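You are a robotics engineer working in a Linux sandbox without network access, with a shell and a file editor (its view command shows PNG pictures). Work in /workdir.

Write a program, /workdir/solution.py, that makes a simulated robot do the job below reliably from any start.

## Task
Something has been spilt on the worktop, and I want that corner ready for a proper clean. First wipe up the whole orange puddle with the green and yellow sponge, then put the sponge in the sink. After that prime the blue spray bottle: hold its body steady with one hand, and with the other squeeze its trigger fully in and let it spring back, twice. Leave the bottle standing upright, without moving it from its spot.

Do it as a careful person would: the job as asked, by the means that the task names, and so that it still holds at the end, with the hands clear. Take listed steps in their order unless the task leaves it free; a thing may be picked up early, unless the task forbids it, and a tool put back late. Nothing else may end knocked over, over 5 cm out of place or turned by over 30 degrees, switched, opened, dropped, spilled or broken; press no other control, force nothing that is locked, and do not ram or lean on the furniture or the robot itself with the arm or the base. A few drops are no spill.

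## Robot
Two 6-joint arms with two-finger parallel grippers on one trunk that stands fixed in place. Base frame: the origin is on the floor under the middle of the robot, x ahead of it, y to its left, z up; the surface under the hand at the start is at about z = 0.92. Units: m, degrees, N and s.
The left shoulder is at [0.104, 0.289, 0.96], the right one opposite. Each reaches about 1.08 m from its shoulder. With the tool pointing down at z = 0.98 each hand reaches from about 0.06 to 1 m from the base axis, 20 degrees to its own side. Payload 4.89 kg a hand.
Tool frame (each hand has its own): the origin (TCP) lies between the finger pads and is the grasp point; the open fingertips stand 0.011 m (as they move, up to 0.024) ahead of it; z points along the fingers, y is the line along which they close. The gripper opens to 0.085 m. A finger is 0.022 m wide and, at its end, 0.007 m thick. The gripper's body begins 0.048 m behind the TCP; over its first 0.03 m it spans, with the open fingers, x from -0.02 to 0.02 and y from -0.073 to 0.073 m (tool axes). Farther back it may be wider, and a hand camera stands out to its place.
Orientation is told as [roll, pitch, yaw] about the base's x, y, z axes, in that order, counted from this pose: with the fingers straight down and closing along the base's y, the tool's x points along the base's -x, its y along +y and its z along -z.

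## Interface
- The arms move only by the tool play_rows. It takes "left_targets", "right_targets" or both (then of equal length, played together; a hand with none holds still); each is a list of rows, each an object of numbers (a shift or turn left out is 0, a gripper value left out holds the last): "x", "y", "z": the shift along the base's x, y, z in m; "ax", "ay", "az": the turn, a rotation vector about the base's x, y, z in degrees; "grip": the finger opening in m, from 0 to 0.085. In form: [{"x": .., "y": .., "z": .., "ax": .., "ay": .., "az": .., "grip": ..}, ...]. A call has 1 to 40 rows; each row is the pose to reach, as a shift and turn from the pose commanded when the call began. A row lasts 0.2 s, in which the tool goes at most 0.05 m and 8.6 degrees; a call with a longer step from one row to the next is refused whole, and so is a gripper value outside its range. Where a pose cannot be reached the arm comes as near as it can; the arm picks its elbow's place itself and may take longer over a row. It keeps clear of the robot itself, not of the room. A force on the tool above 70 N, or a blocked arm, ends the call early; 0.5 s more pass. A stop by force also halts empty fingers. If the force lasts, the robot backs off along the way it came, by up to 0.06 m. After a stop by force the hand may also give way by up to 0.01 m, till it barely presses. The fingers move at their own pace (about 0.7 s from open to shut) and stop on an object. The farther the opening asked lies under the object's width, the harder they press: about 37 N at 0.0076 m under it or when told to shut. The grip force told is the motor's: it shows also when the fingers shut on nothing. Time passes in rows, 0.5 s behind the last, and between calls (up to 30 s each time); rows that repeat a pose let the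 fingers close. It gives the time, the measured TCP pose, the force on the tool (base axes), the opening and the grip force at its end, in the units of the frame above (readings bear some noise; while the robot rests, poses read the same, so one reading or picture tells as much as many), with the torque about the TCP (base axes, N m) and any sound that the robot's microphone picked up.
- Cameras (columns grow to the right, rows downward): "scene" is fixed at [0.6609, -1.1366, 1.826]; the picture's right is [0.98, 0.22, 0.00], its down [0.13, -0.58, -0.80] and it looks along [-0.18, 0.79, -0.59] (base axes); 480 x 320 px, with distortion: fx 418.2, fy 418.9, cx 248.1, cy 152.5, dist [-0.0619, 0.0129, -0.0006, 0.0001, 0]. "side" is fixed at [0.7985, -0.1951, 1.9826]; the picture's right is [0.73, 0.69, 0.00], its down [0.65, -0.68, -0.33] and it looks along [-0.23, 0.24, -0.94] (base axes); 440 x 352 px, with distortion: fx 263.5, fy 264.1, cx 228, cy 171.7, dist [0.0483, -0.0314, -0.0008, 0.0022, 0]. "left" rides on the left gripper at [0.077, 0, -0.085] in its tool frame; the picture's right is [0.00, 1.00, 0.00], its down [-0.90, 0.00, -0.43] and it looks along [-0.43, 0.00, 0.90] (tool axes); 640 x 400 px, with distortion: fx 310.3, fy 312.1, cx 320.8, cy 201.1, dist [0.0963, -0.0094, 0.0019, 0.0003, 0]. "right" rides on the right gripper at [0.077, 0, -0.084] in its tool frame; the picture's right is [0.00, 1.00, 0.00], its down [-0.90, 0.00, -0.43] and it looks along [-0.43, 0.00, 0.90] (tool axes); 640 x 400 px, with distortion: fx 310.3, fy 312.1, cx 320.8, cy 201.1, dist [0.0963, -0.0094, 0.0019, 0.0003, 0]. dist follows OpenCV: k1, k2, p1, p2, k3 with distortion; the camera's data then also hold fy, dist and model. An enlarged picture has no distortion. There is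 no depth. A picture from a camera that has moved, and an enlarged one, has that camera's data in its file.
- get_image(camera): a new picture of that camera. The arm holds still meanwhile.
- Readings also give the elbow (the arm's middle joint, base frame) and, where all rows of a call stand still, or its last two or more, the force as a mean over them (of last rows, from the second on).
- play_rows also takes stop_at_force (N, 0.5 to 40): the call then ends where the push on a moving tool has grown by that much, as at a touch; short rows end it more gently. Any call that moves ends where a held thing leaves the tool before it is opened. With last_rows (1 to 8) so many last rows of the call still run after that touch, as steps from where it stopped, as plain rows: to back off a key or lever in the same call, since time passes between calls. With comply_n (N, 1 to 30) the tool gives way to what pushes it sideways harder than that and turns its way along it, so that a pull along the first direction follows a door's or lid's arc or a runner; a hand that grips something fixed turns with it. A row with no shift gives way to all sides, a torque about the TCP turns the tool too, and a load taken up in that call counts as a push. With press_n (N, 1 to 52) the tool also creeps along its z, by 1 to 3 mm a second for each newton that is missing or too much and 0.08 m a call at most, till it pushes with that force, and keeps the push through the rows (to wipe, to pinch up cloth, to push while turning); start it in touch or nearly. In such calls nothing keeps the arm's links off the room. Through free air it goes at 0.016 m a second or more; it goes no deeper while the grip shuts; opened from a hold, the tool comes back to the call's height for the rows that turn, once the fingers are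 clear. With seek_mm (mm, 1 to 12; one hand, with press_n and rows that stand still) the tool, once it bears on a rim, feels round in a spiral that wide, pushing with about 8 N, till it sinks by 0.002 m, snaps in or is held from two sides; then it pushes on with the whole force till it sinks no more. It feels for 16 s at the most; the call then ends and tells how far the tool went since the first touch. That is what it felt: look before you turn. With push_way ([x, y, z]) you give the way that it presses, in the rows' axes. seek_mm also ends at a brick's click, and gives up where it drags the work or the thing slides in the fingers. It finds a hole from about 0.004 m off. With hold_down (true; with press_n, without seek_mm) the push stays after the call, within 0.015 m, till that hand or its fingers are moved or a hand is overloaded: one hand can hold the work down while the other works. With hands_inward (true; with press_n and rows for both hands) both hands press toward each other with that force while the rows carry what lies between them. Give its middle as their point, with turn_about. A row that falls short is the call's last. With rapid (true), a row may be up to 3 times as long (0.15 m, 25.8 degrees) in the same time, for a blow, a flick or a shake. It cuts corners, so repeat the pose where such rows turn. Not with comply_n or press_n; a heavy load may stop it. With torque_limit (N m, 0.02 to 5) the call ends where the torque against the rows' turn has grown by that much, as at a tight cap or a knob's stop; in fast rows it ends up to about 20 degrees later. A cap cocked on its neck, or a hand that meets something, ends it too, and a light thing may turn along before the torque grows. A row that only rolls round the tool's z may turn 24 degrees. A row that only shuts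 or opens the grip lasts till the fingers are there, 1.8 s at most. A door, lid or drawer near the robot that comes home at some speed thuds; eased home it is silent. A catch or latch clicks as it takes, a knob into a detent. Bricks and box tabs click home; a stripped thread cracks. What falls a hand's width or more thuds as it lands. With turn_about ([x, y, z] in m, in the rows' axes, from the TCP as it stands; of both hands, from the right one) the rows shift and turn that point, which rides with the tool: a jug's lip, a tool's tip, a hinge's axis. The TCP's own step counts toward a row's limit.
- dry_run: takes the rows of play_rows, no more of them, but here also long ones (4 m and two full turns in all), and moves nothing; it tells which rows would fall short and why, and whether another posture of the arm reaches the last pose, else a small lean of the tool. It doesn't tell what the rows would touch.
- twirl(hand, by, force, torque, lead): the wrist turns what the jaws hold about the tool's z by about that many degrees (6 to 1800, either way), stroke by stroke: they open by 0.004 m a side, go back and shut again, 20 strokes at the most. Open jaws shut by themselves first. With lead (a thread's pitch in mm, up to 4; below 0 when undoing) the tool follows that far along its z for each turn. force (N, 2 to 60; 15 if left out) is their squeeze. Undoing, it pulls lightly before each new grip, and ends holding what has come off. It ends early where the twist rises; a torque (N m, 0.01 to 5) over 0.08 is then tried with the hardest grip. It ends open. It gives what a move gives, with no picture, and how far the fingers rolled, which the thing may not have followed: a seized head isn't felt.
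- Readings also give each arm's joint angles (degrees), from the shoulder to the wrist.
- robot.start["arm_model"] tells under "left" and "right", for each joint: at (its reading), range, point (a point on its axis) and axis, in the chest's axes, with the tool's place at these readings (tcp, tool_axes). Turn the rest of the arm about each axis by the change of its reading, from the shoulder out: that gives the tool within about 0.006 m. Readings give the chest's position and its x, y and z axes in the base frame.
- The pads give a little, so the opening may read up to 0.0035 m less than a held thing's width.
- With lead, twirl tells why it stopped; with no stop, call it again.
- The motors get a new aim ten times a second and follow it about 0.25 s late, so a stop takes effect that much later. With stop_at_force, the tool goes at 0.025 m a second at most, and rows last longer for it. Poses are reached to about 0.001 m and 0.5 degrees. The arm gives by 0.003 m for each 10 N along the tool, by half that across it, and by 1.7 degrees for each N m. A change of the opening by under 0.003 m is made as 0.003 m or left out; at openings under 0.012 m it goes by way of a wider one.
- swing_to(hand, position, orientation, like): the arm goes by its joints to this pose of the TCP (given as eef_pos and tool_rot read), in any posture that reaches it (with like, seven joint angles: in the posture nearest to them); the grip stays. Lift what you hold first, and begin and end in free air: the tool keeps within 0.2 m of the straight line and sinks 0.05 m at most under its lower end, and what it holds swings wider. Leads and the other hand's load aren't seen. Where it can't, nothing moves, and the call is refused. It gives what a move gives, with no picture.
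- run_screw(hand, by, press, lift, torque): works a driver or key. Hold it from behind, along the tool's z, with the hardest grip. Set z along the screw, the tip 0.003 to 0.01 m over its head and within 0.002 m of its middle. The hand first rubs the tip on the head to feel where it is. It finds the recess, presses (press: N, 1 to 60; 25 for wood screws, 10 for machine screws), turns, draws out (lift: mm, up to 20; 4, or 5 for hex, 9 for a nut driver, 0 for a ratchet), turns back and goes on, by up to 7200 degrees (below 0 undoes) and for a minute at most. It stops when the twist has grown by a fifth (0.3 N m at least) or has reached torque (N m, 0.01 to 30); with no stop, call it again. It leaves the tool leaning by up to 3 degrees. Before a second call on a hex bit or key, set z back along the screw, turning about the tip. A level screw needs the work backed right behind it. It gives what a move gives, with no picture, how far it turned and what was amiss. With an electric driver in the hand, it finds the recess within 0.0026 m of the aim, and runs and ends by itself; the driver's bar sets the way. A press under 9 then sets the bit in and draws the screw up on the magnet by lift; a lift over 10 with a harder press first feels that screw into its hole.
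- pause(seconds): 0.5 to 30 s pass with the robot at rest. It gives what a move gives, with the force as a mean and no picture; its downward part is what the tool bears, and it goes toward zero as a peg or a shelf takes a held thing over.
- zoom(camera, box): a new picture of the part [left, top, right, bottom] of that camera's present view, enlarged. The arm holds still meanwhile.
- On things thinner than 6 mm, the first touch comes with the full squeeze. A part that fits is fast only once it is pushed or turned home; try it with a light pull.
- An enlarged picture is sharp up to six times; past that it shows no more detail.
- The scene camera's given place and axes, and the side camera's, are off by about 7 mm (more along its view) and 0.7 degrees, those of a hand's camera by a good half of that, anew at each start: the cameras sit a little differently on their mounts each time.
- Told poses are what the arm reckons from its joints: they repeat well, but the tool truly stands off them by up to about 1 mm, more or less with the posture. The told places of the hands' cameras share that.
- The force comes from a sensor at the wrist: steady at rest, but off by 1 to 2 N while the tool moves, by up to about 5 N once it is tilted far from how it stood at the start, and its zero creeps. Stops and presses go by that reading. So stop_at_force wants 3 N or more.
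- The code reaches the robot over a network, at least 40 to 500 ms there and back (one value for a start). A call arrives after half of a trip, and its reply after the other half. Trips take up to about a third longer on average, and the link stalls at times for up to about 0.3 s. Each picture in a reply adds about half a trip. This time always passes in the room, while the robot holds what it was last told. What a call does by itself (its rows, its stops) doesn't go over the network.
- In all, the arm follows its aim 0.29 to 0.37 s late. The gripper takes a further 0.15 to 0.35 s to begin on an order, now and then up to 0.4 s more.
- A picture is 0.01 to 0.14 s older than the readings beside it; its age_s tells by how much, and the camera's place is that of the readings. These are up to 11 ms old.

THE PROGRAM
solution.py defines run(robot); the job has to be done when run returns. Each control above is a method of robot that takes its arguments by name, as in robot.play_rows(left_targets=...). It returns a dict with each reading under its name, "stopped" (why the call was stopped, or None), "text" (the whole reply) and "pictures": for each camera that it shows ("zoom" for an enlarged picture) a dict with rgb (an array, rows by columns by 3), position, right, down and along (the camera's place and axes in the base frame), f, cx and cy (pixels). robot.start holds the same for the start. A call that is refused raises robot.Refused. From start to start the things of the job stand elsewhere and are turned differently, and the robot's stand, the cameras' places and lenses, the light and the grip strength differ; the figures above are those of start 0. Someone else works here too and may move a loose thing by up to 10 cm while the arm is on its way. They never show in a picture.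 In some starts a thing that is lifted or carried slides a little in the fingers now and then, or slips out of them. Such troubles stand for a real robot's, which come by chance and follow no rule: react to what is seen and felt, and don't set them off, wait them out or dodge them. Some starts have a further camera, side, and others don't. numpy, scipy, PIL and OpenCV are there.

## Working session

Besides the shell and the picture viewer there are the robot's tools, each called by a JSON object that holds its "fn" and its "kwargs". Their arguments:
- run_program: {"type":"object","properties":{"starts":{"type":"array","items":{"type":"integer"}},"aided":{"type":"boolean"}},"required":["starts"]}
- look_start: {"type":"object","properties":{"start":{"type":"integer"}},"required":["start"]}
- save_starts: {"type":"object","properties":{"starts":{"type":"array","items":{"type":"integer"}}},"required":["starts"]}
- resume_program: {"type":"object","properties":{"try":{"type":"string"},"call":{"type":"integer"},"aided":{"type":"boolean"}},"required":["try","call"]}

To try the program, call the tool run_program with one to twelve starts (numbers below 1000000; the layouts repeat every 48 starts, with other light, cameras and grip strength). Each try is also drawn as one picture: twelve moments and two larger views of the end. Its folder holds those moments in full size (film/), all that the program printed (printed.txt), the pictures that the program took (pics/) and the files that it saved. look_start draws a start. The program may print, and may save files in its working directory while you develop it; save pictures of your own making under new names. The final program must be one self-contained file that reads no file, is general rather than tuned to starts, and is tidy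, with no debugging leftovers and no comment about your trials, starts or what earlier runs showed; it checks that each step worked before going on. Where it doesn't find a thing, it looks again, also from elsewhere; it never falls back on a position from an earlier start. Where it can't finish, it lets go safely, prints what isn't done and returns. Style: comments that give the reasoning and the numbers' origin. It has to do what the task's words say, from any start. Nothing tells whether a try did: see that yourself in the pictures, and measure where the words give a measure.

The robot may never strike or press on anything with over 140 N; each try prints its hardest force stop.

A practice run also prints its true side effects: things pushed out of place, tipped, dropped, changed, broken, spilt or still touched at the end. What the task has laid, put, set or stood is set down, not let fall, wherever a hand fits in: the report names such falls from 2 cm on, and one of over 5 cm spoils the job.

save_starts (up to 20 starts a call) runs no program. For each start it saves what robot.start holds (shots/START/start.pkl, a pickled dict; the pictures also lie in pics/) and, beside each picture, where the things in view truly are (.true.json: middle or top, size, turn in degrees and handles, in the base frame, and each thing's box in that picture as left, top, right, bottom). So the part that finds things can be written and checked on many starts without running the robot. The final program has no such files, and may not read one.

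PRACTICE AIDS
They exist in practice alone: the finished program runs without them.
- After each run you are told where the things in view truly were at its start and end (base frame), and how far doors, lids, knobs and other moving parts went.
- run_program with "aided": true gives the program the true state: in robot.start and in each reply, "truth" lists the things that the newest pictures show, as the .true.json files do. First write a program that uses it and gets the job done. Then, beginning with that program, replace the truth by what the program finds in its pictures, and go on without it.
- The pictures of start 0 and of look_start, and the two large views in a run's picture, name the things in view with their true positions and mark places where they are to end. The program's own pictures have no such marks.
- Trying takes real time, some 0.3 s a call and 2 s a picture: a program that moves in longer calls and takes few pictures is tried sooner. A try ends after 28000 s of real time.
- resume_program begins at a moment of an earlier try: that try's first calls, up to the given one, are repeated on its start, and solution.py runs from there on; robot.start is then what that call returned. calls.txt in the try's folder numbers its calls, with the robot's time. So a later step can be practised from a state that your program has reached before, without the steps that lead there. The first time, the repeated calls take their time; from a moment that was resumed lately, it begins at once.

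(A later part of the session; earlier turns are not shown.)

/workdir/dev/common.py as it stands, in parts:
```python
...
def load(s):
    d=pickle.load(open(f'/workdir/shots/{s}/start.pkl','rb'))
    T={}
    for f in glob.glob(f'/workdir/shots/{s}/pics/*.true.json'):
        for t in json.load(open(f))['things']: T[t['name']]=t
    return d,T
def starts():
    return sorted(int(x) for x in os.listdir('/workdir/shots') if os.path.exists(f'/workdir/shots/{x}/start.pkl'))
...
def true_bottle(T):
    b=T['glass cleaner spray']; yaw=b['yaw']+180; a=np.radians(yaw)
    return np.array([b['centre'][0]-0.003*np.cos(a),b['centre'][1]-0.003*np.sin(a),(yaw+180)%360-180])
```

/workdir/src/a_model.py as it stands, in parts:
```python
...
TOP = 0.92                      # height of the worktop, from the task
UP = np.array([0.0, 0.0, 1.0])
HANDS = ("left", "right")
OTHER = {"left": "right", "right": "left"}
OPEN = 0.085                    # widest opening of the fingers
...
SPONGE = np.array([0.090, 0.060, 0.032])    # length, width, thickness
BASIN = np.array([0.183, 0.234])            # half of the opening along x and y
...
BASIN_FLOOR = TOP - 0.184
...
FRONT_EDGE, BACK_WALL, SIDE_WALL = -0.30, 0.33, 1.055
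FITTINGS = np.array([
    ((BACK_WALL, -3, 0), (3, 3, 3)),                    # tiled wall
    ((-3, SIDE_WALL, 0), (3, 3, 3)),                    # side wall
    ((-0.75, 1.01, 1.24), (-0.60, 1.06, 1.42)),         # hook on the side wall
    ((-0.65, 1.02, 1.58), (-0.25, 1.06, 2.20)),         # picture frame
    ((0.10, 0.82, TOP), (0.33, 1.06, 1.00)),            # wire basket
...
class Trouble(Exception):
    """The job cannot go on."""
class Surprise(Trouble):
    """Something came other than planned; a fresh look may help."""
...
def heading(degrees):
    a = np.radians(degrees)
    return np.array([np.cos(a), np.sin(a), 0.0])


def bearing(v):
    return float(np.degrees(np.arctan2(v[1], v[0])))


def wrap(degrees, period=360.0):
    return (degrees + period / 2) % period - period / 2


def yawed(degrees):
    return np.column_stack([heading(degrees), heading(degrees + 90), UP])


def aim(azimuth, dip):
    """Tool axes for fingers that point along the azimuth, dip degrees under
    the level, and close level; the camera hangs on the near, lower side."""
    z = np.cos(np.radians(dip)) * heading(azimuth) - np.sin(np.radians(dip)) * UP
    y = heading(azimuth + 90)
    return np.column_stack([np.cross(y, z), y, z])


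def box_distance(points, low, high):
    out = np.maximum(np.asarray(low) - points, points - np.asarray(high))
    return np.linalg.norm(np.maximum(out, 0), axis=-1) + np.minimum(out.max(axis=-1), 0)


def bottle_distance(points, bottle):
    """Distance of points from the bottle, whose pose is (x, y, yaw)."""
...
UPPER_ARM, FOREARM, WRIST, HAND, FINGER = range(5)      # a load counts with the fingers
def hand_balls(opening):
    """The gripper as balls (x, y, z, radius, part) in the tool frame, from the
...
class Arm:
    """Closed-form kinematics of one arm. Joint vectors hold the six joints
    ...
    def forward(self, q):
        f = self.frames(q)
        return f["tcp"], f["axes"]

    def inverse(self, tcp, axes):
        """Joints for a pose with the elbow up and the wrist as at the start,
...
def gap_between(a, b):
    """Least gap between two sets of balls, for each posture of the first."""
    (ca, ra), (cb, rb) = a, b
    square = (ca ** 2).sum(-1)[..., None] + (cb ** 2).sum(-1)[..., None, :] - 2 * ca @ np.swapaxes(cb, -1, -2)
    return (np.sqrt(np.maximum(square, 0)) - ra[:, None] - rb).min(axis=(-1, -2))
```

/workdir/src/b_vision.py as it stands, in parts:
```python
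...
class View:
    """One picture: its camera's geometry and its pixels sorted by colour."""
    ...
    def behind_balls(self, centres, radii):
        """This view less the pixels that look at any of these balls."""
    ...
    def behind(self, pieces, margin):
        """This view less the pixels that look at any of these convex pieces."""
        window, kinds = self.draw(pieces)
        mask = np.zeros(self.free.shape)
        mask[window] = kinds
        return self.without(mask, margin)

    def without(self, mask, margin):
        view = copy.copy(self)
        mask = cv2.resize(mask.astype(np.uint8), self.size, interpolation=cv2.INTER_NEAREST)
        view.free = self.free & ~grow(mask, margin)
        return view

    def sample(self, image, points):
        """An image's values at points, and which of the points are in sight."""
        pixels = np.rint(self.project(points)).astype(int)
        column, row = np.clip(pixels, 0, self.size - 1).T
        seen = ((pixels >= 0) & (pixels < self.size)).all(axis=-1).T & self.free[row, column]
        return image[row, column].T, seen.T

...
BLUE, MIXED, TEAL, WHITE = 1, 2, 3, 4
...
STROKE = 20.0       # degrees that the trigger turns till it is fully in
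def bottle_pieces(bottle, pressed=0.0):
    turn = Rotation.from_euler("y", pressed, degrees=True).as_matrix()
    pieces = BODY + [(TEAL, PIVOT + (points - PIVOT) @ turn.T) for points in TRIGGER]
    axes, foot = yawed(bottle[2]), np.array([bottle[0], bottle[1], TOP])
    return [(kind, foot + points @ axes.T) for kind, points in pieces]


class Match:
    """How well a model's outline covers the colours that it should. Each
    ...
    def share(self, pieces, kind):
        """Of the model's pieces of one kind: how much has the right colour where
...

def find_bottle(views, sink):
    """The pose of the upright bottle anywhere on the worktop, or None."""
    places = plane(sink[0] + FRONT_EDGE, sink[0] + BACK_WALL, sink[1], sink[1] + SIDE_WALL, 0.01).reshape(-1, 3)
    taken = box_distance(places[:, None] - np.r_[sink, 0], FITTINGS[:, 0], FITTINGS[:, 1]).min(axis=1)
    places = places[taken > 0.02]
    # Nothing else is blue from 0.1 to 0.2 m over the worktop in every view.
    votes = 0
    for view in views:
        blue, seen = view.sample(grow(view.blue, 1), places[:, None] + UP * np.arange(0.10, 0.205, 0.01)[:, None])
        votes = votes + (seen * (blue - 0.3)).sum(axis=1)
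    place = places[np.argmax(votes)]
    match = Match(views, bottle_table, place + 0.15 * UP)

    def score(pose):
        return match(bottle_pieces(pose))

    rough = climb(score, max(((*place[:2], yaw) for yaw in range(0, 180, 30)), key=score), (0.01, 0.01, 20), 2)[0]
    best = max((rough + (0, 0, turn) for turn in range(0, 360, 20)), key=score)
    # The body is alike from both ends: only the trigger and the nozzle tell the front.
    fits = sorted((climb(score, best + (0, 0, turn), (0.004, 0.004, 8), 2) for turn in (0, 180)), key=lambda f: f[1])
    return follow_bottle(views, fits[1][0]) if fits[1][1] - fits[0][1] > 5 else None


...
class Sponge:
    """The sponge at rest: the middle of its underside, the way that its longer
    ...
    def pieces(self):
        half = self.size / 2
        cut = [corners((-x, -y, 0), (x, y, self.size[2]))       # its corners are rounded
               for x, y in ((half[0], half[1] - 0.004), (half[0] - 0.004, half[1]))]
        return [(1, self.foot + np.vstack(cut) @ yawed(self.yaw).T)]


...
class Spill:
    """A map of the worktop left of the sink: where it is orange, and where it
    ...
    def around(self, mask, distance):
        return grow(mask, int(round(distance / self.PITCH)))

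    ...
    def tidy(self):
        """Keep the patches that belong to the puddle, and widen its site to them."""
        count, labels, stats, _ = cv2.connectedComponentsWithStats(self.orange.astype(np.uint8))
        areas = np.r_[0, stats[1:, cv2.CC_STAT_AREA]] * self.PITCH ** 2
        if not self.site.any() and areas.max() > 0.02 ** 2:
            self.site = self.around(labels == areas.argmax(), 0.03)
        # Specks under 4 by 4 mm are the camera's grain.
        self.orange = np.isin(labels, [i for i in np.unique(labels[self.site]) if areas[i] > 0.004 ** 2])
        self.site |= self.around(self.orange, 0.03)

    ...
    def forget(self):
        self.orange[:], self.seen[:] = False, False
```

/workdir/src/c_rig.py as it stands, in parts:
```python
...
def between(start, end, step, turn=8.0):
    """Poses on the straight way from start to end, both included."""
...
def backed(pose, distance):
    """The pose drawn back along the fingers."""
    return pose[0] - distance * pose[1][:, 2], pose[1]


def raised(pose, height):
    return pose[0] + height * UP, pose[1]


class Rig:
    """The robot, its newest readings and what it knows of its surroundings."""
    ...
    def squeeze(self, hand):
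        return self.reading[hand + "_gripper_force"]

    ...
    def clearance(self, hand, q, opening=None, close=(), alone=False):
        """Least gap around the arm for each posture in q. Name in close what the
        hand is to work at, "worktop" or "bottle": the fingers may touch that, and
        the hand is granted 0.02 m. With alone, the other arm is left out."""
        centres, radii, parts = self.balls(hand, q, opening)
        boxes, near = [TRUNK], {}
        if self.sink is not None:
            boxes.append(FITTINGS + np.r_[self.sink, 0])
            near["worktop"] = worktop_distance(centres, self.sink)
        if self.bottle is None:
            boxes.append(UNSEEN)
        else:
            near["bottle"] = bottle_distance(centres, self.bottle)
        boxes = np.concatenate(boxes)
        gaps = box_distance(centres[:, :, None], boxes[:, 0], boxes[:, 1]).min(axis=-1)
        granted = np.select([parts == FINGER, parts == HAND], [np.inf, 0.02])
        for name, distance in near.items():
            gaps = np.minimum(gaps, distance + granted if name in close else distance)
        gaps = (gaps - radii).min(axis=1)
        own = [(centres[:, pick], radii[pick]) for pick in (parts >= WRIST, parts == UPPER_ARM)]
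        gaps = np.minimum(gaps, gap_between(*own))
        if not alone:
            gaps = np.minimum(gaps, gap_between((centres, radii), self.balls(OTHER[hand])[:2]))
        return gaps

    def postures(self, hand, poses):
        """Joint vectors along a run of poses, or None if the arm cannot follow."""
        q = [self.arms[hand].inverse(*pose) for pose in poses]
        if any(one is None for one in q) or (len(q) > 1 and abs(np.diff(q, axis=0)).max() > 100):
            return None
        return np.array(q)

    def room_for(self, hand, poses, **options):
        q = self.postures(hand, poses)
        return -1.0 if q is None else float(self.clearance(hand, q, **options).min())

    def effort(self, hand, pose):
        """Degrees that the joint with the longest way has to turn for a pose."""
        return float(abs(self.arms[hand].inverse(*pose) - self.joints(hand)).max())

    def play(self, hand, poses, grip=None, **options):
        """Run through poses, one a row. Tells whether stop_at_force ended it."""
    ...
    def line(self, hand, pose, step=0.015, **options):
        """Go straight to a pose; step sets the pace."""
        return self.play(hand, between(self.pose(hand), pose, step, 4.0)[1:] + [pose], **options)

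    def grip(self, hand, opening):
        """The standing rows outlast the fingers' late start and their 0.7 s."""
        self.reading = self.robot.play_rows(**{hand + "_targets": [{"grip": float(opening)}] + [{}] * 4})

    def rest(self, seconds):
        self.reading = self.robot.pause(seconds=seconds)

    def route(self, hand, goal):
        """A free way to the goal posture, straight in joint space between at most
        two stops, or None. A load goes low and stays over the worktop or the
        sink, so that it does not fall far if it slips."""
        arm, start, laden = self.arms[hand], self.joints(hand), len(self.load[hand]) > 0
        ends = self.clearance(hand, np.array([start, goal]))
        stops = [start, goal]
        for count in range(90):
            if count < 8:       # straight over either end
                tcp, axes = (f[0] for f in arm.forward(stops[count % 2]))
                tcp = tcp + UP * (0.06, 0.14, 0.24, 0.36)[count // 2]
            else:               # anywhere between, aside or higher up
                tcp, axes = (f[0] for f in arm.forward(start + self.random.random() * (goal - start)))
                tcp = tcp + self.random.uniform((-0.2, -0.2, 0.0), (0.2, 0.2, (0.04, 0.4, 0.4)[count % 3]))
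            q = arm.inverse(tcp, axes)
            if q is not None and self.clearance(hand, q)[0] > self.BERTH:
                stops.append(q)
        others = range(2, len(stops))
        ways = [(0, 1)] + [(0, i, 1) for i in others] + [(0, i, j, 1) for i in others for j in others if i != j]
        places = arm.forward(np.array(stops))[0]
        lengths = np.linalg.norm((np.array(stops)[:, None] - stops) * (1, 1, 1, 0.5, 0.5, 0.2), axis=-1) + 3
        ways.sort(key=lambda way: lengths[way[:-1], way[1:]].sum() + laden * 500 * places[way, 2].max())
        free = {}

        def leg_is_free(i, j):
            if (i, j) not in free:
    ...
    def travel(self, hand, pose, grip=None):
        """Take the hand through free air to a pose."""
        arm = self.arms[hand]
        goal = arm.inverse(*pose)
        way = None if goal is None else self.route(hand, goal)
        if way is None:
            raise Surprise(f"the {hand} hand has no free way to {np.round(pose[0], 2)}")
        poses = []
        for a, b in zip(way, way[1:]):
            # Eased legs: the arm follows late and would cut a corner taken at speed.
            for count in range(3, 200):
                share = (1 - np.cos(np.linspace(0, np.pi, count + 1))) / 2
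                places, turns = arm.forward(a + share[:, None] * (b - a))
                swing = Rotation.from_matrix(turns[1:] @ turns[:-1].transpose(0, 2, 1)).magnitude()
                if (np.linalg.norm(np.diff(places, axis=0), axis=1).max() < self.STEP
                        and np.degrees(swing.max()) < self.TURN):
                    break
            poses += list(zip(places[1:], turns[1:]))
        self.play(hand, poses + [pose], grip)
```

```bash
cd /workdir; python - <<'E'
s=open('src/c_rig.py').read()
s=s.replace('''        hand is to work at, "worktop" or "bottle": the fingers may touch that, and
        the hand is granted 0.02 m. With alone, the other arm is left out."""''','''        hand is to work at, "worktop" or "bottle": the fingers may touch that, and
        at the bottle the hand is granted 0.02 m. With alone, the other arm is left out."""''')
s=s.replace('''        granted = np.select([parts == FINGER, parts == HAND], [np.inf, 0.02])
        for name, distance in near.items():
            gaps = np.minimum(gaps, distance + granted if name in close else distance)
''','''        for name, distance in near.items():
            if name in close:
                distance = distance + np.select([parts == FINGER, parts == HAND], [np.inf, 0.02 * (name == "bottle")])
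            gaps = np.minimum(gaps, distance)
''')
a=s.index("        for count in range(90):"); b=s.index("        others = range(2")
s=s[:a]+'''        poses = []
        for end in zip(*arm.forward(np.array(stops))):      # over either end, or drawn back from it
            poses += [raised(end, height) for height in (0.06, 0.14, 0.24, 0.36)]
            poses += [backed(end, 0.1), (end[0] + 0.07 * np.cross(UP, end[1][:, 1]), end[1])]
        for count in range(80):                             # anywhere between, aside or higher up
            tcp, axes = (f[0] for f in arm.forward(start + self.random.random() * (goal - start)))
            highest = (0.04, 0.4, 0.4)[count % 3]
            poses.append((tcp + self.random.uniform((-0.2, -0.2, 0.0), (0.2, 0.2, highest)), axes))
        for q in (arm.inverse(*pose) for pose in poses):
            if q is not None and self.clearance(hand, q)[0] > self.BERTH:
                stops.append(q)
'''+s[b:]
open('src/c_rig.py','w').write(s)
s=open('src/b_vision.py').read()
s=s.replace('''def find_bottle(views, sink):
    """The pose of the upright bottle anywhere on the worktop, or None."""''','''def find_bottle(views, sink, lead=5.0):
    """The pose of the upright bottle anywhere on the worktop, or None. Its front
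    counts as found where it fits better than its back by lead square cm."""''').replace("fits[0][1] > 5 else","fits[0][1] >= lead else")
s=s.replace('''    def without(self, mask, margin):''','''    def carried(self, start, end):
        """The view's geometry once its hand has gone from one pose to another."""
        view, turn = copy.copy(self), end[1] @ start[1].T
        view.origin, view.axes = end[0] + turn @ (self.origin - start[0]), turn @ self.axes
        return view

    def without(self, mask, margin):''')
s=s.replace("self.site = self.around(labels == areas.argmax(), 0.03)","self.site = self.around(labels == areas.argmax(), 0.04)").replace("self.site |= self.around(self.orange, 0.03)","self.site |= self.around(self.orange, 0.02)")
s=s.replace('''        if not self.site.any() and areas.max() > 0.02 ** 2:
            self.site = self.around(labels == areas.argmax(), 0.04)
        # Specks under 4 by 4 mm are the camera's grain.
        self.orange = np.isin(labels, [i for i in np.unique(labels[self.site]) if areas[i] > 0.004 ** 2])
''','''        near = self.site
        if not near.any() and areas.max() > 0.02 ** 2:
            near = self.around(labels == areas.argmax(), 0.05)
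        # Specks under 4 by 4 mm are the camera's grain.
        self.orange = np.isin(labels, [i for i in np.unique(labels[near]) if areas[i] > 0.004 ** 2])
''')
open('src/b_vision.py','w').write(s)
E
cat > src/d_job.py <<'E'


# ------------------------------------------------------------------ looking
class Scout:
    """Finds the things, and notices when someone has moved the bottle."""
    HIGH = 1.34     # the fingertips clear the bottle (1.19) and the tap (1.235) by a hand's width

    def __init__(self, rig):
        self.rig = rig
        self.fixed = [name for name in ("scene", "side") if name in rig.robot.start["pictures"]]
        self.spill = None
        self.sponge = None
        self.watched = None     # the bottle as the right hand's camera alone has it

    def lookout(self):
        """Over the sink, from where the right hand's camera sees the whole corner."""
        return np.r_[self.rig.sink + (-0.14, -0.10), 1.32], aim(80, 44)

    def overhead(self, along, azimuth=0):
        """Over the worktop, so far along it from the sink, with the camera looking down."""
        return np.r_[self.rig.sink + (-0.15, along), 1.36], aim(azimuth, 98)

    def find_sink(self):
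        rig = self.rig
        for hand in HANDS:
            tcp, axes = rig.pose(hand)
            rig.line(hand, (np.r_[tcp[:2], max(tcp[2], self.HIGH)], axes), step=0.03, grip=OPEN)
        views = []
        for place in ((0.49, -0.20), (0.42, -0.30), (0.45, -0.10)):     # the sink is before the right arm
            rig.travel("right", (np.r_[place, 1.37], aim(0, 98)))
            views.append(rig.look("right"))
            rig.sink = find_sink(views)
            if rig.sink is not None:
                self.spill = Spill(rig.sink)
                return
            views += map(rig.look, self.fixed)
        raise Trouble("the sink was not found")

    def survey(self, sponge=False, spill=False):
        """Find the bottle, and the sponge and the puddle if they are asked for,
        from more and more places till all of them are found."""
        rig = self.rig
        rig.travel("right", self.lookout())
        if rig.bottle is not None:      # the left hand may be low: it needs the bottle's place to get away
            rough = find_bottle([rig.look(name) for name in ["right"] + self.fixed], rig.sink, lead=0)
            rig.bottle = rig.bottle if rough is None else rough
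        left, missing = [], ["bottle"]
        for along, azimuth in ((0.36, 0), (0.66, 0), (0.15, -30), (0.52, 60), (0.52, -60)):
            pose = self.overhead(along, azimuth)
            if rig.room_for("left", [pose]) < rig.BERTH:
                continue
            rig.travel("left", pose)
            left.append(rig.look("left"))
            if len(left) < 2:
                continue
            right = rig.look("right")
            # Old views are let go, in case a thing was moved since.
            views = left[-2:] + [right] + (list(map(rig.look, self.fixed)) if len(left) > 3 else [])
            bottle = find_bottle(views, rig.sink)
            if bottle is None:
                continue
            rig.bottle, self.watched = bottle, follow_bottle([right], bottle)
            if sponge:
                self.sponge = self.find_sponge(views) or self.find_sponge(left[-1:])
            if spill:
                for view in left[-2:]:
                    self.spill.take_in(view, bottle)
                self.spill.tidy()
            missing = [name for name, lacking in (("sponge", sponge and self.sponge is None),
                                                  ("puddle", spill and not self.spill.site.any())) if lacking]
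            if not missing:
                return
        raise Trouble("not found: the " + " and the ".join(missing))

    def find_sponge(self, views):
        """The bottle is masked, for its label has yellow and green tones."""
        return find_sponge([view.behind(bottle_pieces(self.rig.bottle), 2) for view in views], self.rig.sink)

    def watch_bottle(self):
        """Make sure from the lookout that the bottle stands where it stood."""
        view = self.rig.look("right")
        if self.watched is None:
            self.watched = follow_bottle([view], self.rig.bottle)
            return
        match = Match([view], bottle_table, np.r_[self.watched[:2], TOP])
        if match.share(bottle_pieces(self.watched), BLUE)[1] > 12:     # else the left arm hides it
            if not stands_at(follow_bottle([view], self.watched), self.watched, 0.02, 25):
                raise Surprise("the bottle has been moved")


def stands_at(bottle, place, distance, degrees):
    return (bottle is not None and np.linalg.norm(bottle[:2] - place[:2]) < distance
            and abs(wrap(bottle[2] - place[2])) < degrees)


# ------------------------------------------------------------------- wiping
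class Wiper:
    """The left hand's work with the sponge."""
    LIFT = 0.055    # how high the sponge is carried
    PRESS = 6.0     # N on the worktop: it lays the sponge flat without crushing it
    # Gap left to the bottle's foot, round by round. The bottle's place is known to
    # about 0.004 m, so the last rounds go as far as a light brush.
    GAPS = (0.008, 0.003, -0.001, -0.004)

    def __init__(self, rig, scout):
        self.rig, self.scout = rig, scout
        self.held = False
        self.size = self.dip = self.ahead = None    # the sponge in the hand; its middle is ahead of the TCP
        self.rounds = 0
        self.wiped = self.clean = self.stowed = False

    @staticmethod
    def pose(foot, azimuth, size, dip, ahead):
        """The hand's pose on a sponge. The pads reach 0.023 m under the TCP, so
        at the sponge's top they take it deep and stay off the worktop."""
        return foot + (size[2] - 0.001) * UP - ahead * heading(azimuth), aim(azimuth, dip)

    def resting(self, foot, azimuth):
        return self.pose(foot, azimuth, self.size, self.dip, self.ahead)

    def azimuth(self):
        return bearing(self.rig.pose("left")[1][:, 1]) - 90

    def work(self):
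        """Go on from where the work stands till the sponge is in the sink."""
        self.scout.survey(sponge=not self.held, spill=not self.wiped)
        while not self.wiped:
            if not self.held:
                self.take()
            self.wipe_round()
        if not self.held:
            self.take()
        self.stow()

    def choose_grasp(self, sponge):
        """A hand that leans back leaves the sponge's front end free to go right up
        to the bottle; the other grips are for a sponge that lies awkwardly."""
        options = []
        for azimuth in (sponge.yaw, sponge.yaw + 180):
            for dip, ahead, liking in ((75, 0.006, 0.0), (90, 0.0, -0.012), (62, 0.012, -0.012), (62, 0.028, -0.025)):
                grasp = (azimuth, sponge.size, dip, min(ahead, sponge.size[0] / 2 - 0.017))
                pose = self.pose(sponge.foot, *grasp)
                room = self.rig.room_for("left", [raised(pose, h) for h in (0, 0.04, 0.11)],
                                         opening=OPEN, close=("worktop",))
                if room > 0.004:
                    options.append((min(room, 0.035) + liking - 5e-5 * self.rig.effort("left", pose), grasp))
        if not options:
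            raise Trouble("the hand has no room at the sponge")
        return max(options, key=lambda option: option[0])[1]

    def come_down_on_sponge(self):
        """Lower the open hand round the sponge, looking at each stage. Tells
        whether it got there; if not, the sponge's new place is noted."""
        rig, scout = self.rig, self.scout
        azimuth, self.size, self.dip, self.ahead = self.choose_grasp(scout.sponge)
        for height, tolerance in ((0.11, 0.025), (0.04, 0.012), (0.0, 0.008)):
            before = scout.sponge
            pose = raised(self.resting(before.foot, azimuth), height)
            touched = False
            if height > 0.1:
                rig.travel("left", pose, OPEN)
            elif height > 0:
                rig.line("left", pose)
            else:
                touched = rig.line("left", pose, stop_at_force=5)
            if height > 0:
                scout.watch_bottle()
            sponge = scout.sponge = scout.find_sponge([rig.look("left")])
            if sponge is None:
                raise Surprise("the sponge is not where it was")
            turn = wrap(sponge.yaw - azimuth, 180)
            if (touched or np.linalg.norm(sponge.foot - before.foot) > tolerance or abs(turn) > 15
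                    or (sponge.size != self.size).any()):
                rig.line("left", raised(pose, 0.11 - height))
                return False
            azimuth += turn
        return True

    def take(self):
        rig = self.rig
        if not any(self.come_down_on_sponge() for _ in range(4)):
            raise Surprise("the hand did not get round the sponge")
        tcp, axes = rig.pose("left")
        foot, frame = self.scout.sponge.foot, yawed(self.azimuth())
        self.ahead = float((foot - tcp) @ frame[:, 0])
        # Squashed by a third, the sponge is held with about 10 N and keeps its shape.
        rig.grip("left", 0.67 * self.size[1])
        radius = 0.016
        steps = [np.linspace(radius - 0.002, side - radius + 0.002, int(side / 0.02)) - side / 2 for side in self.size]
        inner = np.array(np.meshgrid(*steps)).reshape(3, -1).T + self.size[2] / 2 * UP
        centres = (foot + inner @ frame.T - tcp) @ axes
        rig.load["left"] = np.c_[centres, np.tile((radius, FINGER), (len(centres), 1))]
        self.held = True
        self.lift()

    def lift(self):
        self.rig.line("left", raised(self.rig.pose("left"), self.LIFT))
        if not self.gripping():
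            raise Surprise("the sponge is not in the hand")

    def gripping(self):
        """Fingers that stand at their opening on nothing read about 0.1 N."""
        return self.rig.squeeze("left") > 1.5

    def release(self):
        self.rig.grip("left", OPEN)
        self.held, self.rig.load["left"] = False, np.zeros((0, 5))

    def set_down(self):
        """Lower the sponge onto what is under it, let go and rise."""
        rig = self.rig
        tcp, axes = rig.pose("left")
        floor = BASIN_FLOOR if (abs(tcp[:2] - rig.sink) < BASIN).all() else TOP
        down = (np.r_[tcp[:2], floor + self.size[2]], axes)
        if tcp[2] > down[0][2] + 0.03:
            rig.line("left", raised(down, 0.025))
        # 5 N also lays a sponge flat that has come to hang askew.
        rig.line("left", raised(down, -0.012), stop_at_force=5)
        self.release()
        rig.line("left", raised(down, TOP - floor + 0.11), step=0.025)

    def recover(self):
        """After a surprise: let things settle, and bring the hand off the worktop."""
        rig = self.rig
        rig.rest(1.0)
        if not (self.held and self.gripping()):
            self.release()
        pose = rig.pose("left")
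        if pose[0][2] < TOP + 0.10:
            rig.line("left", raised(pose, TOP + 0.12 - pose[0][2]))

    def free_lanes(self, middle, gap):
        """The straight runs that the sponge can make sideways without meeting the
        bottle or leaving the worktop: azimuth, offset along it, first and last
        offset across it, all counted from middle."""
        rig = self.rig
        along, across = np.arange(-0.10, 0.101, 0.003), np.arange(-0.15, 0.151, 0.005)
        edge = np.linspace(-0.5, 0.5, 7)
        outline = np.array([p for a in edge for b in (-0.5, 0.5) for p in ((a, b, 0.4), (b, a, 0.4))]) * self.size
        hand = hand_balls(rig.gap("left"))
        lanes = []
        for azimuth in rig.bottle[2] + np.arange(0, 360, 15):
            frame = yawed(azimuth)
            feet = middle + along[:, None, None] * frame[:, 0] + across[:, None] * frame[:, 1]
            tcp, axes = self.resting(np.zeros(3), azimuth)
            free = feet[..., 0] > rig.sink[0] + FRONT_EDGE + 0.045
            if np.linalg.norm(middle[:2] - rig.bottle[:2]) < 0.40:
                sponge_gaps = bottle_distance(feet[:, :, None] + outline @ frame.T, rig.bottle)
                hand_gaps = bottle_distance(feet[:, :, None] + tcp + hand[:, :3] @ axes.T, rig.bottle) - hand[:, 3]
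                free &= (sponge_gaps.min(axis=-1) > gap) & (hand_gaps.min(axis=-1) > 0.010)
            for offset, row in zip(along, free):
                bounds = np.flatnonzero(np.diff(np.r_[0, row, 0])).reshape(-1, 2)
                lanes += [(azimuth, offset, across[first], across[last - 1]) for first, last in bounds]
        return lanes

    def best_stroke(self, lanes, middle, worth):
        """The stroke that passes over most of what is due (worth tells how much
        each cell of the map counts): its end poses and its cells, or None."""
        rig, cells = self.rig, self.scout.spill.cells
        due = worth > 0
        # The sponge's last 4 mm all round are not relied on.
        length, width = self.size[:2] / 2 - 0.004
        options, places, now = [], {}, self.azimuth()
        for azimuth, offset, first, last in lanes:
            if azimuth not in places:
                places[azimuth] = ((cells[due] - middle) @ yawed(azimuth)).T
            along, across, _ = places[azimuth]
            # A cell counts where the sponge rubs over it for 0.02 m, each way.
            swept = (abs(along - offset) < length) & (
                np.minimum(last, across + width) - np.maximum(first, across - width) >= 0.02)
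            if swept.any():
                ends = max(first, across[swept].min() - width), min(last, across[swept].max() + width)
                gain = worth[due][swept].sum() * (1 - abs(wrap(azimuth - now)) / 720)
                options.append((gain - 20 * abs(offset - along[swept].mean()), azimuth, offset, ends, swept))
        options.sort(key=lambda option: -option[0])
        for gain, azimuth, offset, ends, swept in options[:400]:
            if gain < 2:
                break
            poses = [self.resting(middle + yawed(azimuth) @ (offset, end, 0), azimuth) for end in ends]
            poses.sort(key=lambda pose: -np.linalg.norm(pose[0][:2] - rig.bottle[:2]))     # the roomier end first
            way = [raised(poses[0], self.LIFT)] + between(*poses, 0.03)
            if rig.room_for("left", way, close=("worktop", "bottle")) > 0.025:
                passed = np.zeros(due.shape, bool)
                passed[due] = swept
                return poses, passed
        return None

    def wipe_round(self):
        """Wipe all that is orange or has not been seen, and 0.012 m round it
        against the cameras' error; then look whether anything is left."""
        rig, spill = self.rig, self.scout.spill
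        due = spill.orange | spill.unseen(rig.bottle)
        if due.any():
            worth = np.where(due, 1.0, 0.1 * spill.around(due, 0.012))
            middle = spill.cells[due].mean(axis=0)
            lanes = self.free_lanes(middle, self.GAPS[self.rounds])
            for _ in range(6):
                stroke = self.best_stroke(lanes, middle, worth)
                if stroke is None:
                    break
                (first, last), passed = stroke
                self.scout.watch_bottle()
                rig.travel("left", raised(first, self.LIFT))
                rig.line("left", raised(first, 0.004))
                there = between(first, last, 0.012)
                rig.play("left", [first] * 2 + there + there[::-1], press_n=self.PRESS, push_way=[0, 0, -1])
                self.lift()
                worth[passed], spill.orange[passed] = 0, False
        self.inspect()
        self.rounds += 1
        self.clean = not spill.orange.any() and spill.unseen(rig.bottle).sum() < 0.02 * spill.site.sum()
        self.wiped = self.clean or self.rounds == len(self.GAPS)

    def inspect(self):
        """Look at the puddle's site anew, past the sponge and the bottle."""
        rig, spill = self.rig, self.scout.spill
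        spill.forget()
        for count in range(4):
            view = rig.look("left")
            spill.take_in(view, rig.bottle)
            spill.tidy()
            unseen = spill.cells[spill.unseen(rig.bottle)]
            if len(unseen) < 0.005 * spill.site.sum() or count == 3:
                break
            now, options = rig.pose("left"), []
            for turn in (0, -45, 45, -90, 90):
                for side in range(0, 360, 30):
                    for reach in (0.11, 0.15, 0.19):
                        foot = unseen.mean(axis=0) + reach * heading(side) + 0.12 * UP
                        pose = self.resting(foot, self.azimuth() + turn)
                        if foot[0] > rig.sink[0] + FRONT_EDGE + 0.10 and rig.room_for("left", [pose]) > rig.BERTH:
                            planned = view.carried(now, pose).behind(bottle_pieces(rig.bottle), 2)
                            options.append((planned.sample(planned.free, unseen)[1].mean() - abs(turn) / 900, pose))
            gain, pose = max(options, key=lambda option: option[0], default=(0, None))
            if gain < 0.1:
                break
            rig.travel("left", pose)

    def stow(self):
        """Set the sponge down on the sink's floor, clear of the drain in its middle."""
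        rig, options = self.rig, []
        depth = TOP - BASIN_FLOOR + self.LIFT
        for spot in ((0.0, 0.12), (0.05, 0.11), (-0.05, 0.13)):
            for turn in range(-180, 180, 20):
                pose = self.resting(np.r_[rig.sink + spot, BASIN_FLOOR], self.azimuth() + turn)
                way = [raised(pose, height) for height in np.linspace(0, depth + 0.06, 7)]
                room = rig.room_for("left", way, opening=OPEN, close=("worktop",))
                if room > 0.015:
                    options.append((min(room, 0.05) - 1e-4 * rig.effort("left", way[-1]), pose))
        if not options:
            raise Trouble("the hand has no room in the sink")
        self.scout.watch_bottle()
        rig.travel("left", raised(max(options, key=lambda option: option[0])[1], depth))
        if not self.gripping():
            raise Surprise("the sponge is not in the hand")
        self.set_down()
        sponge = self.scout.find_sponge([rig.look("left")])
        if sponge is None or sponge.foot[2] > BASIN_FLOOR:
            raise Surprise("the sponge is not seen in the sink")
        self.stowed = True


# ------------------------------------------------------------------ priming
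def hold_pose(bottle, end, dip, depth):
    """The hand on the body's flat sides, from behind (end 0) or from the front
    (180), with the TCP depth short of the bottle's axis."""
    azimuth = bottle[2] + end
    return np.r_[bottle[:2], TOP + 0.085] - depth * heading(azimuth), aim(azimuth, dip)


def pinch_pose(bottle, side, skew, dip, pressed=False):
    """The hand from one side, one finger before the trigger and one behind the
    collar, so that the squeeze does not push the bottle. The pads' upper edges
    pass 0.005 m under the head. The TCP is midway between the collar's back
    (-0.0155) and the trigger's front (0.047, or 0.035 once it is in)."""
    azimuth, slope = bottle[2] + side + skew, np.radians(dip)
    deeper = 0.02 * abs(np.sin(np.radians(skew)))
    height = 0.220 - 0.011 / np.cos(slope) - (0.012 + deeper) * np.tan(slope)
    middle = (0.0095 if pressed else 0.0155) * heading(bottle[2])
    return np.r_[bottle[:2], TOP + height] + middle + deeper * heading(azimuth), aim(azimuth, dip)


class Primer:
    """Both hands' work on the bottle."""
    STANDOFF = 0.12     # where a hand waits and looks: its fingertips are 0.06 m or more from the bottle
    # Ways to hold and to pinch, each with what it is liked less than the best, in m of gap.
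    HOLDS = [((end, dip, depth), 0.6 * (depth - 0.022) + 1e-4 * abs(dip - 30))
             for end in (0, 180) for dip in (24, 30, 40, 50) for depth in (0.022, 0.032, 0.042)]
    PINCHES = [((side, skew, dip), 6e-4 * abs(skew) + 2e-4 * abs(dip - 20))
               for side in (-90, 90) for skew in (0, -10, 10, -20, 20) for dip in (10, 20, 30, 40)]

    def __init__(self, rig, scout):
        self.rig, self.scout = rig, scout
        self.close = []     # the hands at the bottle, in the order of their coming
        self.squeezes = 0
        self.spot = None    # where the bottle belongs while it is out of place
        self.done = False

    def reachable(self, hand, bottle, ways, pose_of):
        """The ways that a hand has room for at a bottle so placed: what each
        scores, the way, and the arm's balls there and at the standoff."""
        rig, found = copy.copy(self.rig), []
        rig.bottle = bottle
        for way, dislike in ways:
            pose = pose_of(bottle, *way)
            q = rig.postures(hand, [backed(pose, distance) for distance in (0, 0.04, self.STANDOFF)])
            if q is not None:
                room = rig.clearance(hand, q, OPEN, close=("bottle",), alone=True).min()
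                if room > 0.018:
                    found.append((min(room, 0.04) - dislike, way, rig.balls(hand, q, OPEN)[:2]))
        return sorted(found, key=lambda entry: -entry[0])

    def plan(self, bottle):
        """The holding hand, its way to hold and the other's way to pinch, or None."""
        options = []
        for holder in HANDS:
            holds = self.reachable(holder, bottle, self.HOLDS, hold_pose)
            pinches = self.reachable(OTHER[holder], bottle, self.PINCHES, pinch_pose) if holds else []
            for hold_score, hold, (centres, radii) in holds:
                for pinch_score, pinch, balls in pinches:
                    gap = gap_between(balls, (centres[0], radii)).min()
                    if gap > 0.012:
                        options.append((hold_score + pinch_score + min(gap, 0.04), holder, hold, pinch))
        return max(options, key=lambda option: option[0])[1:] if options else None

    def follow(self, hands, turn=8.0):
        """Correct the bottle's pose from close by."""
        rig = self.rig
        bottle = follow_bottle([rig.look(hand) for hand in hands], rig.bottle, turn)
        if not stands_at(bottle, rig.bottle, 0.02, 20):
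            raise Surprise("the bottle is not where it was")
        rig.bottle = bottle

    def hold(self, hand, way):
        """From the standoff, take the body; the other hand's camera looks on."""
        rig = self.rig
        self.close.append(hand)
        rig.line(hand, backed(hold_pose(rig.bottle, *way), 0.075), step=0.01)
        self.follow(HANDS)
        rig.line(hand, hold_pose(rig.bottle, *way), step=0.008)
        rig.grip(hand, 0.045)       # 0.011 m under the body's thickness: the full grip
        if not self.holding(hand):
            rig.rest(0.6)
            if not self.holding(hand):
                raise Surprise("the hand did not get hold of the bottle")
        # The flat pads have turned the bottle in line with the hand.
        rig.bottle[2] = bearing(rig.pose(hand)[1][:, 1]) - 90 - way[0]

    def holding(self, hand):
        return 0.047 < self.rig.gap(hand) < 0.062 and self.rig.squeeze(hand) > 8

    def pump(self, hand, way):
        """One squeeze and its release, counted once the trigger was felt fully in."""
        rig = self.rig
        rig.line(hand, pinch_pose(rig.bottle, *way), grip=0.068)
        rig.line(hand, pinch_pose(rig.bottle, *way, pressed=True), grip=0.035)
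        rig.rest(0.8)
        # At its stop the trigger's front is 0.052 m from the collar's back (at rest
        # 0.062, the collar alone 0.031), and its spring alone takes up to 13 N.
        gap, force = rig.gap(hand), rig.squeeze(hand)
        angle = trigger_angle(rig.look(hand, bare=True), rig.bottle)
        fully_in = 0.042 < gap < 0.056 and force > 15 and (angle is None or angle > 0.75 * STROKE)
        held = self.holding(OTHER[hand])
        note("pump", gap, force, angle, held, rig.gap(OTHER[hand]), rig.squeeze(OTHER[hand]))
        rig.line(hand, pinch_pose(rig.bottle, *way), grip=OPEN)
        rig.rest(1.0)
        if not (fully_in and held):
            raise Surprise("the trigger did not go fully in" if held else "the hold on the bottle gave way")
        self.squeezes += 1
        angle = trigger_angle(rig.look(hand, bare=True), rig.bottle)
        note("released", angle)
        if angle is not None and angle > 0.5 * STROKE:
            raise Trouble("the trigger did not spring back")

    def withdraw(self):
        """Open the hands at the bottle and draw them straight back, the holding one last."""
        rig = self.rig
        while self.close:
            hand = self.close.pop()
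            if rig.gap(hand) < OPEN - 0.003:
                rig.grip(hand, OPEN)
            way = between(rig.pose(hand), backed(rig.pose(hand), self.STANDOFF), 0.012)[1:]
            while len(way) > 5 and rig.postures(hand, way) is None:
                way.pop()
            rig.play(hand, way)

    def prime(self, holder, hold, pinch):
        rig, pincher = self.rig, OTHER[holder]
        poses = {holder: hold_pose(rig.bottle, *hold), pincher: pinch_pose(rig.bottle, *pinch)}
        self.scout.watch_bottle()
        rig.travel("left", backed(poses["left"], self.STANDOFF), OPEN)
        self.follow(HANDS)
        rig.travel("right", backed(poses["right"], self.STANDOFF), OPEN)
        self.follow(HANDS)
        self.hold(holder, hold)
        self.follow([pincher], turn=0)
        self.close.append(pincher)
        rig.line(pincher, backed(pinch_pose(rig.bottle, *pinch), 0.06), step=0.012)
        self.follow([pincher], turn=0)
        rig.line(pincher, pinch_pose(rig.bottle, *pinch), step=0.008)
        while self.squeezes < 2:
            self.pump(pincher, pinch)
        self.withdraw()

    def work(self, look_first):
        rig = self.rig
        if look_first:
            self.scout.survey()
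        if self.squeezes < 2:
            plan = self.plan(rig.bottle)
            note("plan", plan)
            if plan is None:
                raise Trouble("the two hands cannot both reach the bottle")
            spot = rig.bottle.copy()
            self.prime(*plan)
            self.follow(HANDS)
            note("moved", rig.bottle - spot)
        self.done = True
        rig.travel("right", self.scout.lookout())
        rig.travel("left", self.scout.overhead(0.66))


# ------------------------------------------------------------------ the job
def persist(work, recover, attempts):
    """Do the work; after each surprise, recover and take it up again."""
    for attempt in range(attempts):
        try:
            return work(attempt > 0)
        except Surprise as surprise:
            print(f"Looking again: {surprise}.")
            recover()
    raise Trouble("too much went wrong in a row")


def run(robot):
    rig = Rig(robot)
    scout = Scout(rig)
    wiper, primer = Wiper(rig, scout), Primer(rig, scout)
    try:
        scout.find_sink()
        persist(lambda again: wiper.work(), wiper.recover, 8)
        persist(primer.work, primer.withdraw, 5)
    except (Trouble, robot.Refused) as trouble:
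        print(f"Stopping: {trouble}.")
        try:
            primer.withdraw()
            if wiper.held:
                wiper.set_down()
        except (Trouble, robot.Refused) as trouble:
            print(f"Could not draw back: {trouble}.")
    steps = {"wipe up the whole puddle": wiper.clean, "put the sponge in the sink": wiper.stowed,
             "prime the bottle and leave it on its spot": primer.done}
    undone = [step for step, done in steps.items() if not done]
    print("Not done: " + "; ".join(undone) + "." if undone else "All done.")
E
cat > dev/build.sh <<'E'
#!/bin/bash
cd /workdir; cat src/a_model.py src/b_vision.py src/c_rig.py src/d_job.py "$@" > solution.py
E
cat > dev/fake.py <<'E'
"""Kinematic stand-in for the robot: true places instead of vision; checks planners."""
from common import *
import sys,time
for f in ('a_model','b_vision','c_rig','d_job'): exec(open('/workdir/src/%s.py'%f).read())
LOG=[]
def note(*a): LOG.append(a)
def true_sponge(T):
    c=np.array(T['sponge']['corners'])[:,:2]; e=[c[1]-c[0],c[3]-c[0],c[2]-c[0]]; e.sort(key=np.linalg.norm)
    return np.array(T['sponge']['centre']),wrap(bearing(e[1]),180)
class W: pass
class FakeRobot:
    class Refused(Exception): pass
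    def __init__(s,n,seed=0):
        d,T=load(n); s.start=d; s.r={k:v for k,v in d.items() if k!='pictures'}; s.arms={h:Arm(h,d) for h in HANDS}
        s.sink=np.array(T['sink']['top'][:2]); s.bottle=true_bottle(T); c,y=true_sponge(T); s.sponge=Sponge(np.r_[c[:2],TOP],y,SPONGE)
        g=np.random.default_rng(seed*100+n)
        s.centre=s.sink+(-0.161,0.634)
        if seed:
            for _ in range(1000):
                b=s.bottle+np.r_[g.uniform(0.03,0.1)*heading(g.uniform(0,360))[:2],g.uniform(-30,30)]*(seed%2)
                sp=Sponge(s.sponge.foot+g.uniform(0.03,0.1)*heading(g.uniform(0,360))*(1-seed%2),y+g.uniform(-30,30),SPONGE); P=sp.pieces()[0][1]
                ok=lambda P:(P[:,0]>s.sink[0]-0.29).all() and (P[:,1]>s.sink[1]+0.27).all() and box_distance(P[:,None]-np.r_[s.sink,0],FITTINGS[:,0],FITTINGS[:,1]).min()>0.02
                if ok(P) and ok(bottle_pieces(b)[0][1]) and bottle_distance(P,b).min()>0.02 and bottle_distance(np.r_[s.centre,TOP+0.01],b)>0.05: s.bottle,s.sponge=b,sp; break
        s.cells=Spill(s.sink).cells; s.puddle=(np.linalg.norm((s.cells[...,:2]-s.centre)/(0.044,0.05),axis=-1)<1)&(bottle_distance(s.cells+0.01*UP,s.bottle)>0)
        s.area=s.puddle.sum(); s.held=None; s.t=0; s.pics=0; s.strokes=0; s.minb=1; s.high=0; s.base={h:View(d['pictures'][h]) for h in HANDS}; s.p0={h:s.pose(h) for h in HANDS}; s.hb=None; s.bottle0=s.bottle.copy(); s.far=0
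    def pose(s,h): return np.array(s.r[h+'_eef_pos']),Rotation.from_euler('xyz',s.r[h+'_tool_rot'],degrees=True).as_matrix()*[-1,1,-1]
    def pause(s,seconds): s.t+=seconds; return dict(s.r)
    def play_rows(s,left_targets=None,right_targets=None,**o):
        h='left' if left_targets else 'right'; rows=left_targets or right_targets; assert len(rows)<=40
        p0,R0=s.pose(h); pp,RR=p0,R0; s.t+=0.2*len(rows)+0.7; s.r['stopped']=None; qq=np.array(s.r[h+'_joint angles'])[Arm.MOVING]
        s.strokes+='press_n' in o
        for r in rows:
            p=p0+[r.get(k,0) for k in 'xyz']; R=Rotation.from_rotvec([r.get('a'+k,0) for k in 'xyz'],degrees=True).as_matrix()@R0
            assert np.linalg.norm(p-pp)<0.05 and np.degrees(Rotation.from_matrix(R@RR.T).magnitude())<8.6,'step'
            q=s.arms[h].inverse(p,R)
            if q is None: LOG.append(('!unreachable',h,p.round(2).tolist())); q=qq
            if abs(q-qq).max()>25: LOG.append(('!jump',h,(q-qq).round().tolist()))
            pp,RR,qq=p,R,q; s.r[h+'_eef_pos']=p; s.r[h+'_tool_rot']=Rotation.from_matrix(R*[-1,1,-1]).as_euler('xyz',degrees=True); s.r[h+'_joint angles']=np.insert(q,2,0)
            if 'grip' in r:
                g=r['grip']; s.r[h+'_finger_gap']=g; s.r[h+'_gripper_force']=0
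                if g>0.06:
                    if h=='left': s.held=None
                    if s.hb and s.hb[0]==h: s.hb=None
                elif np.linalg.norm(p-s.sponge.foot)<0.05: s.held=((s.sponge.foot-p)@R); s.r[h+'_gripper_force']=10
                else:
                    s.r[h+'_finger_gap']=0.056 if p[2]<1.07 else 0.052; s.r[h+'_gripper_force']=28
                    if p[2]<1.07: s.hb=(h,(np.r_[s.bottle[:2],TOP]-p)@R,s.bottle[2]-bearing(R[:,1]))
            if s.hb and s.hb[0]==h:
                s.bottle=np.r_[(p+R@s.hb[1])[:2],s.hb[2]+bearing(R[:,1])]; s.far=max(s.far,np.linalg.norm((s.bottle-s.bottle0)[:2]))
            if h=='left' and s.held is not None:
                s.sponge=Sponge(p+R@s.held,bearing(R[:,1])-90,SPONGE); s.high=max(s.high,s.sponge.foot[2]-TOP)
                if 'press_n' in o: s.puddle&=~(abs(((s.cells-s.sponge.foot)@yawed(s.sponge.yaw))[...,:2])<SPONGE[:2]/2).all(-1)
            C,rad,part=s.arms[h].balls(q,hand_balls(s.r[h+'_finger_gap'])); s.minb=min(s.minb,(bottle_distance(C,s.bottle)-rad)[0][part<FINGER].min())
        return dict(s.r)
def look(self,camera,bare=False):
    R=self.robot; R.pics+=1
    if camera not in HANDS: return R.base['left']
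    v=R.base[camera].carried(R.p0[camera],R.pose(camera))
    centres, radii, _ = zip(*map(self.balls, HANDS))
    v=v.behind_balls(np.hstack(centres)[0], np.hstack(radii) + 0.002)
    return v
Rig.look=look
def take_in(self,view,bottle):
    R=W.R; view=view.behind(bottle_pieces(bottle)+R.sponge.pieces(),1); _,seen=view.sample(view.free,self.cells)
    self.orange|=seen&R.puddle; self.seen|=seen
Spill.take_in=take_in
mounting_error=lambda *a: np.zeros(3)
find_sink=lambda v: W.R.sink
find_bottle=lambda v,s,lead=0: W.R.bottle.copy()
follow_bottle=lambda v,g,turn=8: W.R.bottle.copy()
def find_sponge(v,s):
    sp=W.R.sponge; return Sponge(np.r_[sp.foot[:2],BASIN_FLOOR if sp.foot[2]<0.8 else TOP],sp.yaw,sp.size)
trigger_angle=lambda v,b: None
_print=print
def print(*a): LOG.append(a)
def trial(n,seed=0):
    LOG.clear(); R=W.R=FakeRobot(n,seed); t=time.time(); run(R)
    L=[l for l in LOG if l[0] not in('pump','released','moved')]
    _print(n,seed,'t%3d pics%d strokes%d left%.1f%% minb%.3f high%.2f far%.3f cpu%.0f'%(R.t,R.pics,R.strokes,100*R.puddle.sum()/R.area,R.minb,R.high,R.far,time.time()-t),*[' '.join(map(str,l)) for l in L[:8]],sep=' | ',flush=True)
if __name__=='__main__':
    seed=int(sys.argv[1])
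    for n in (map(int,sys.argv[2:]) if sys.argv[2:] else starts()): trial(n,seed)
E
cd dev; export OMP_NUM_THREADS=1 OPENBLAS_NUM_THREADS=1; timeout 500 python fake.py 0 0 1 2 14
```

```text
0 | 0 | t131 pics30 strokes2 left0.0% minb0.011 high0.22 far0.000 cpu6 | plan ('left', (180, 24, 0.042), (-90, 0, 20)) | All done.
1 | 0 | t132 pics30 strokes2 left0.0% minb0.015 high0.14 far0.000 cpu4 | plan ('right', (0, 40, 0.042), (-90, 0, 20)) | All done.
2 | 0 | t 80 pics15 strokes2 left0.0% minb0.038 high0.13 far0.000 cpu3 | plan None | Stopping: the two hands cannot both reach the bottle. | Not done: prime the bottle and leave it on its spot.
14 | 0 | t255 pics41 strokes9 left0.0% minb0.011 high0.12 far0.000 cpu10 | plan ('right', (180, 24, 0.022), (-90, 0, 30)) | All done.
```

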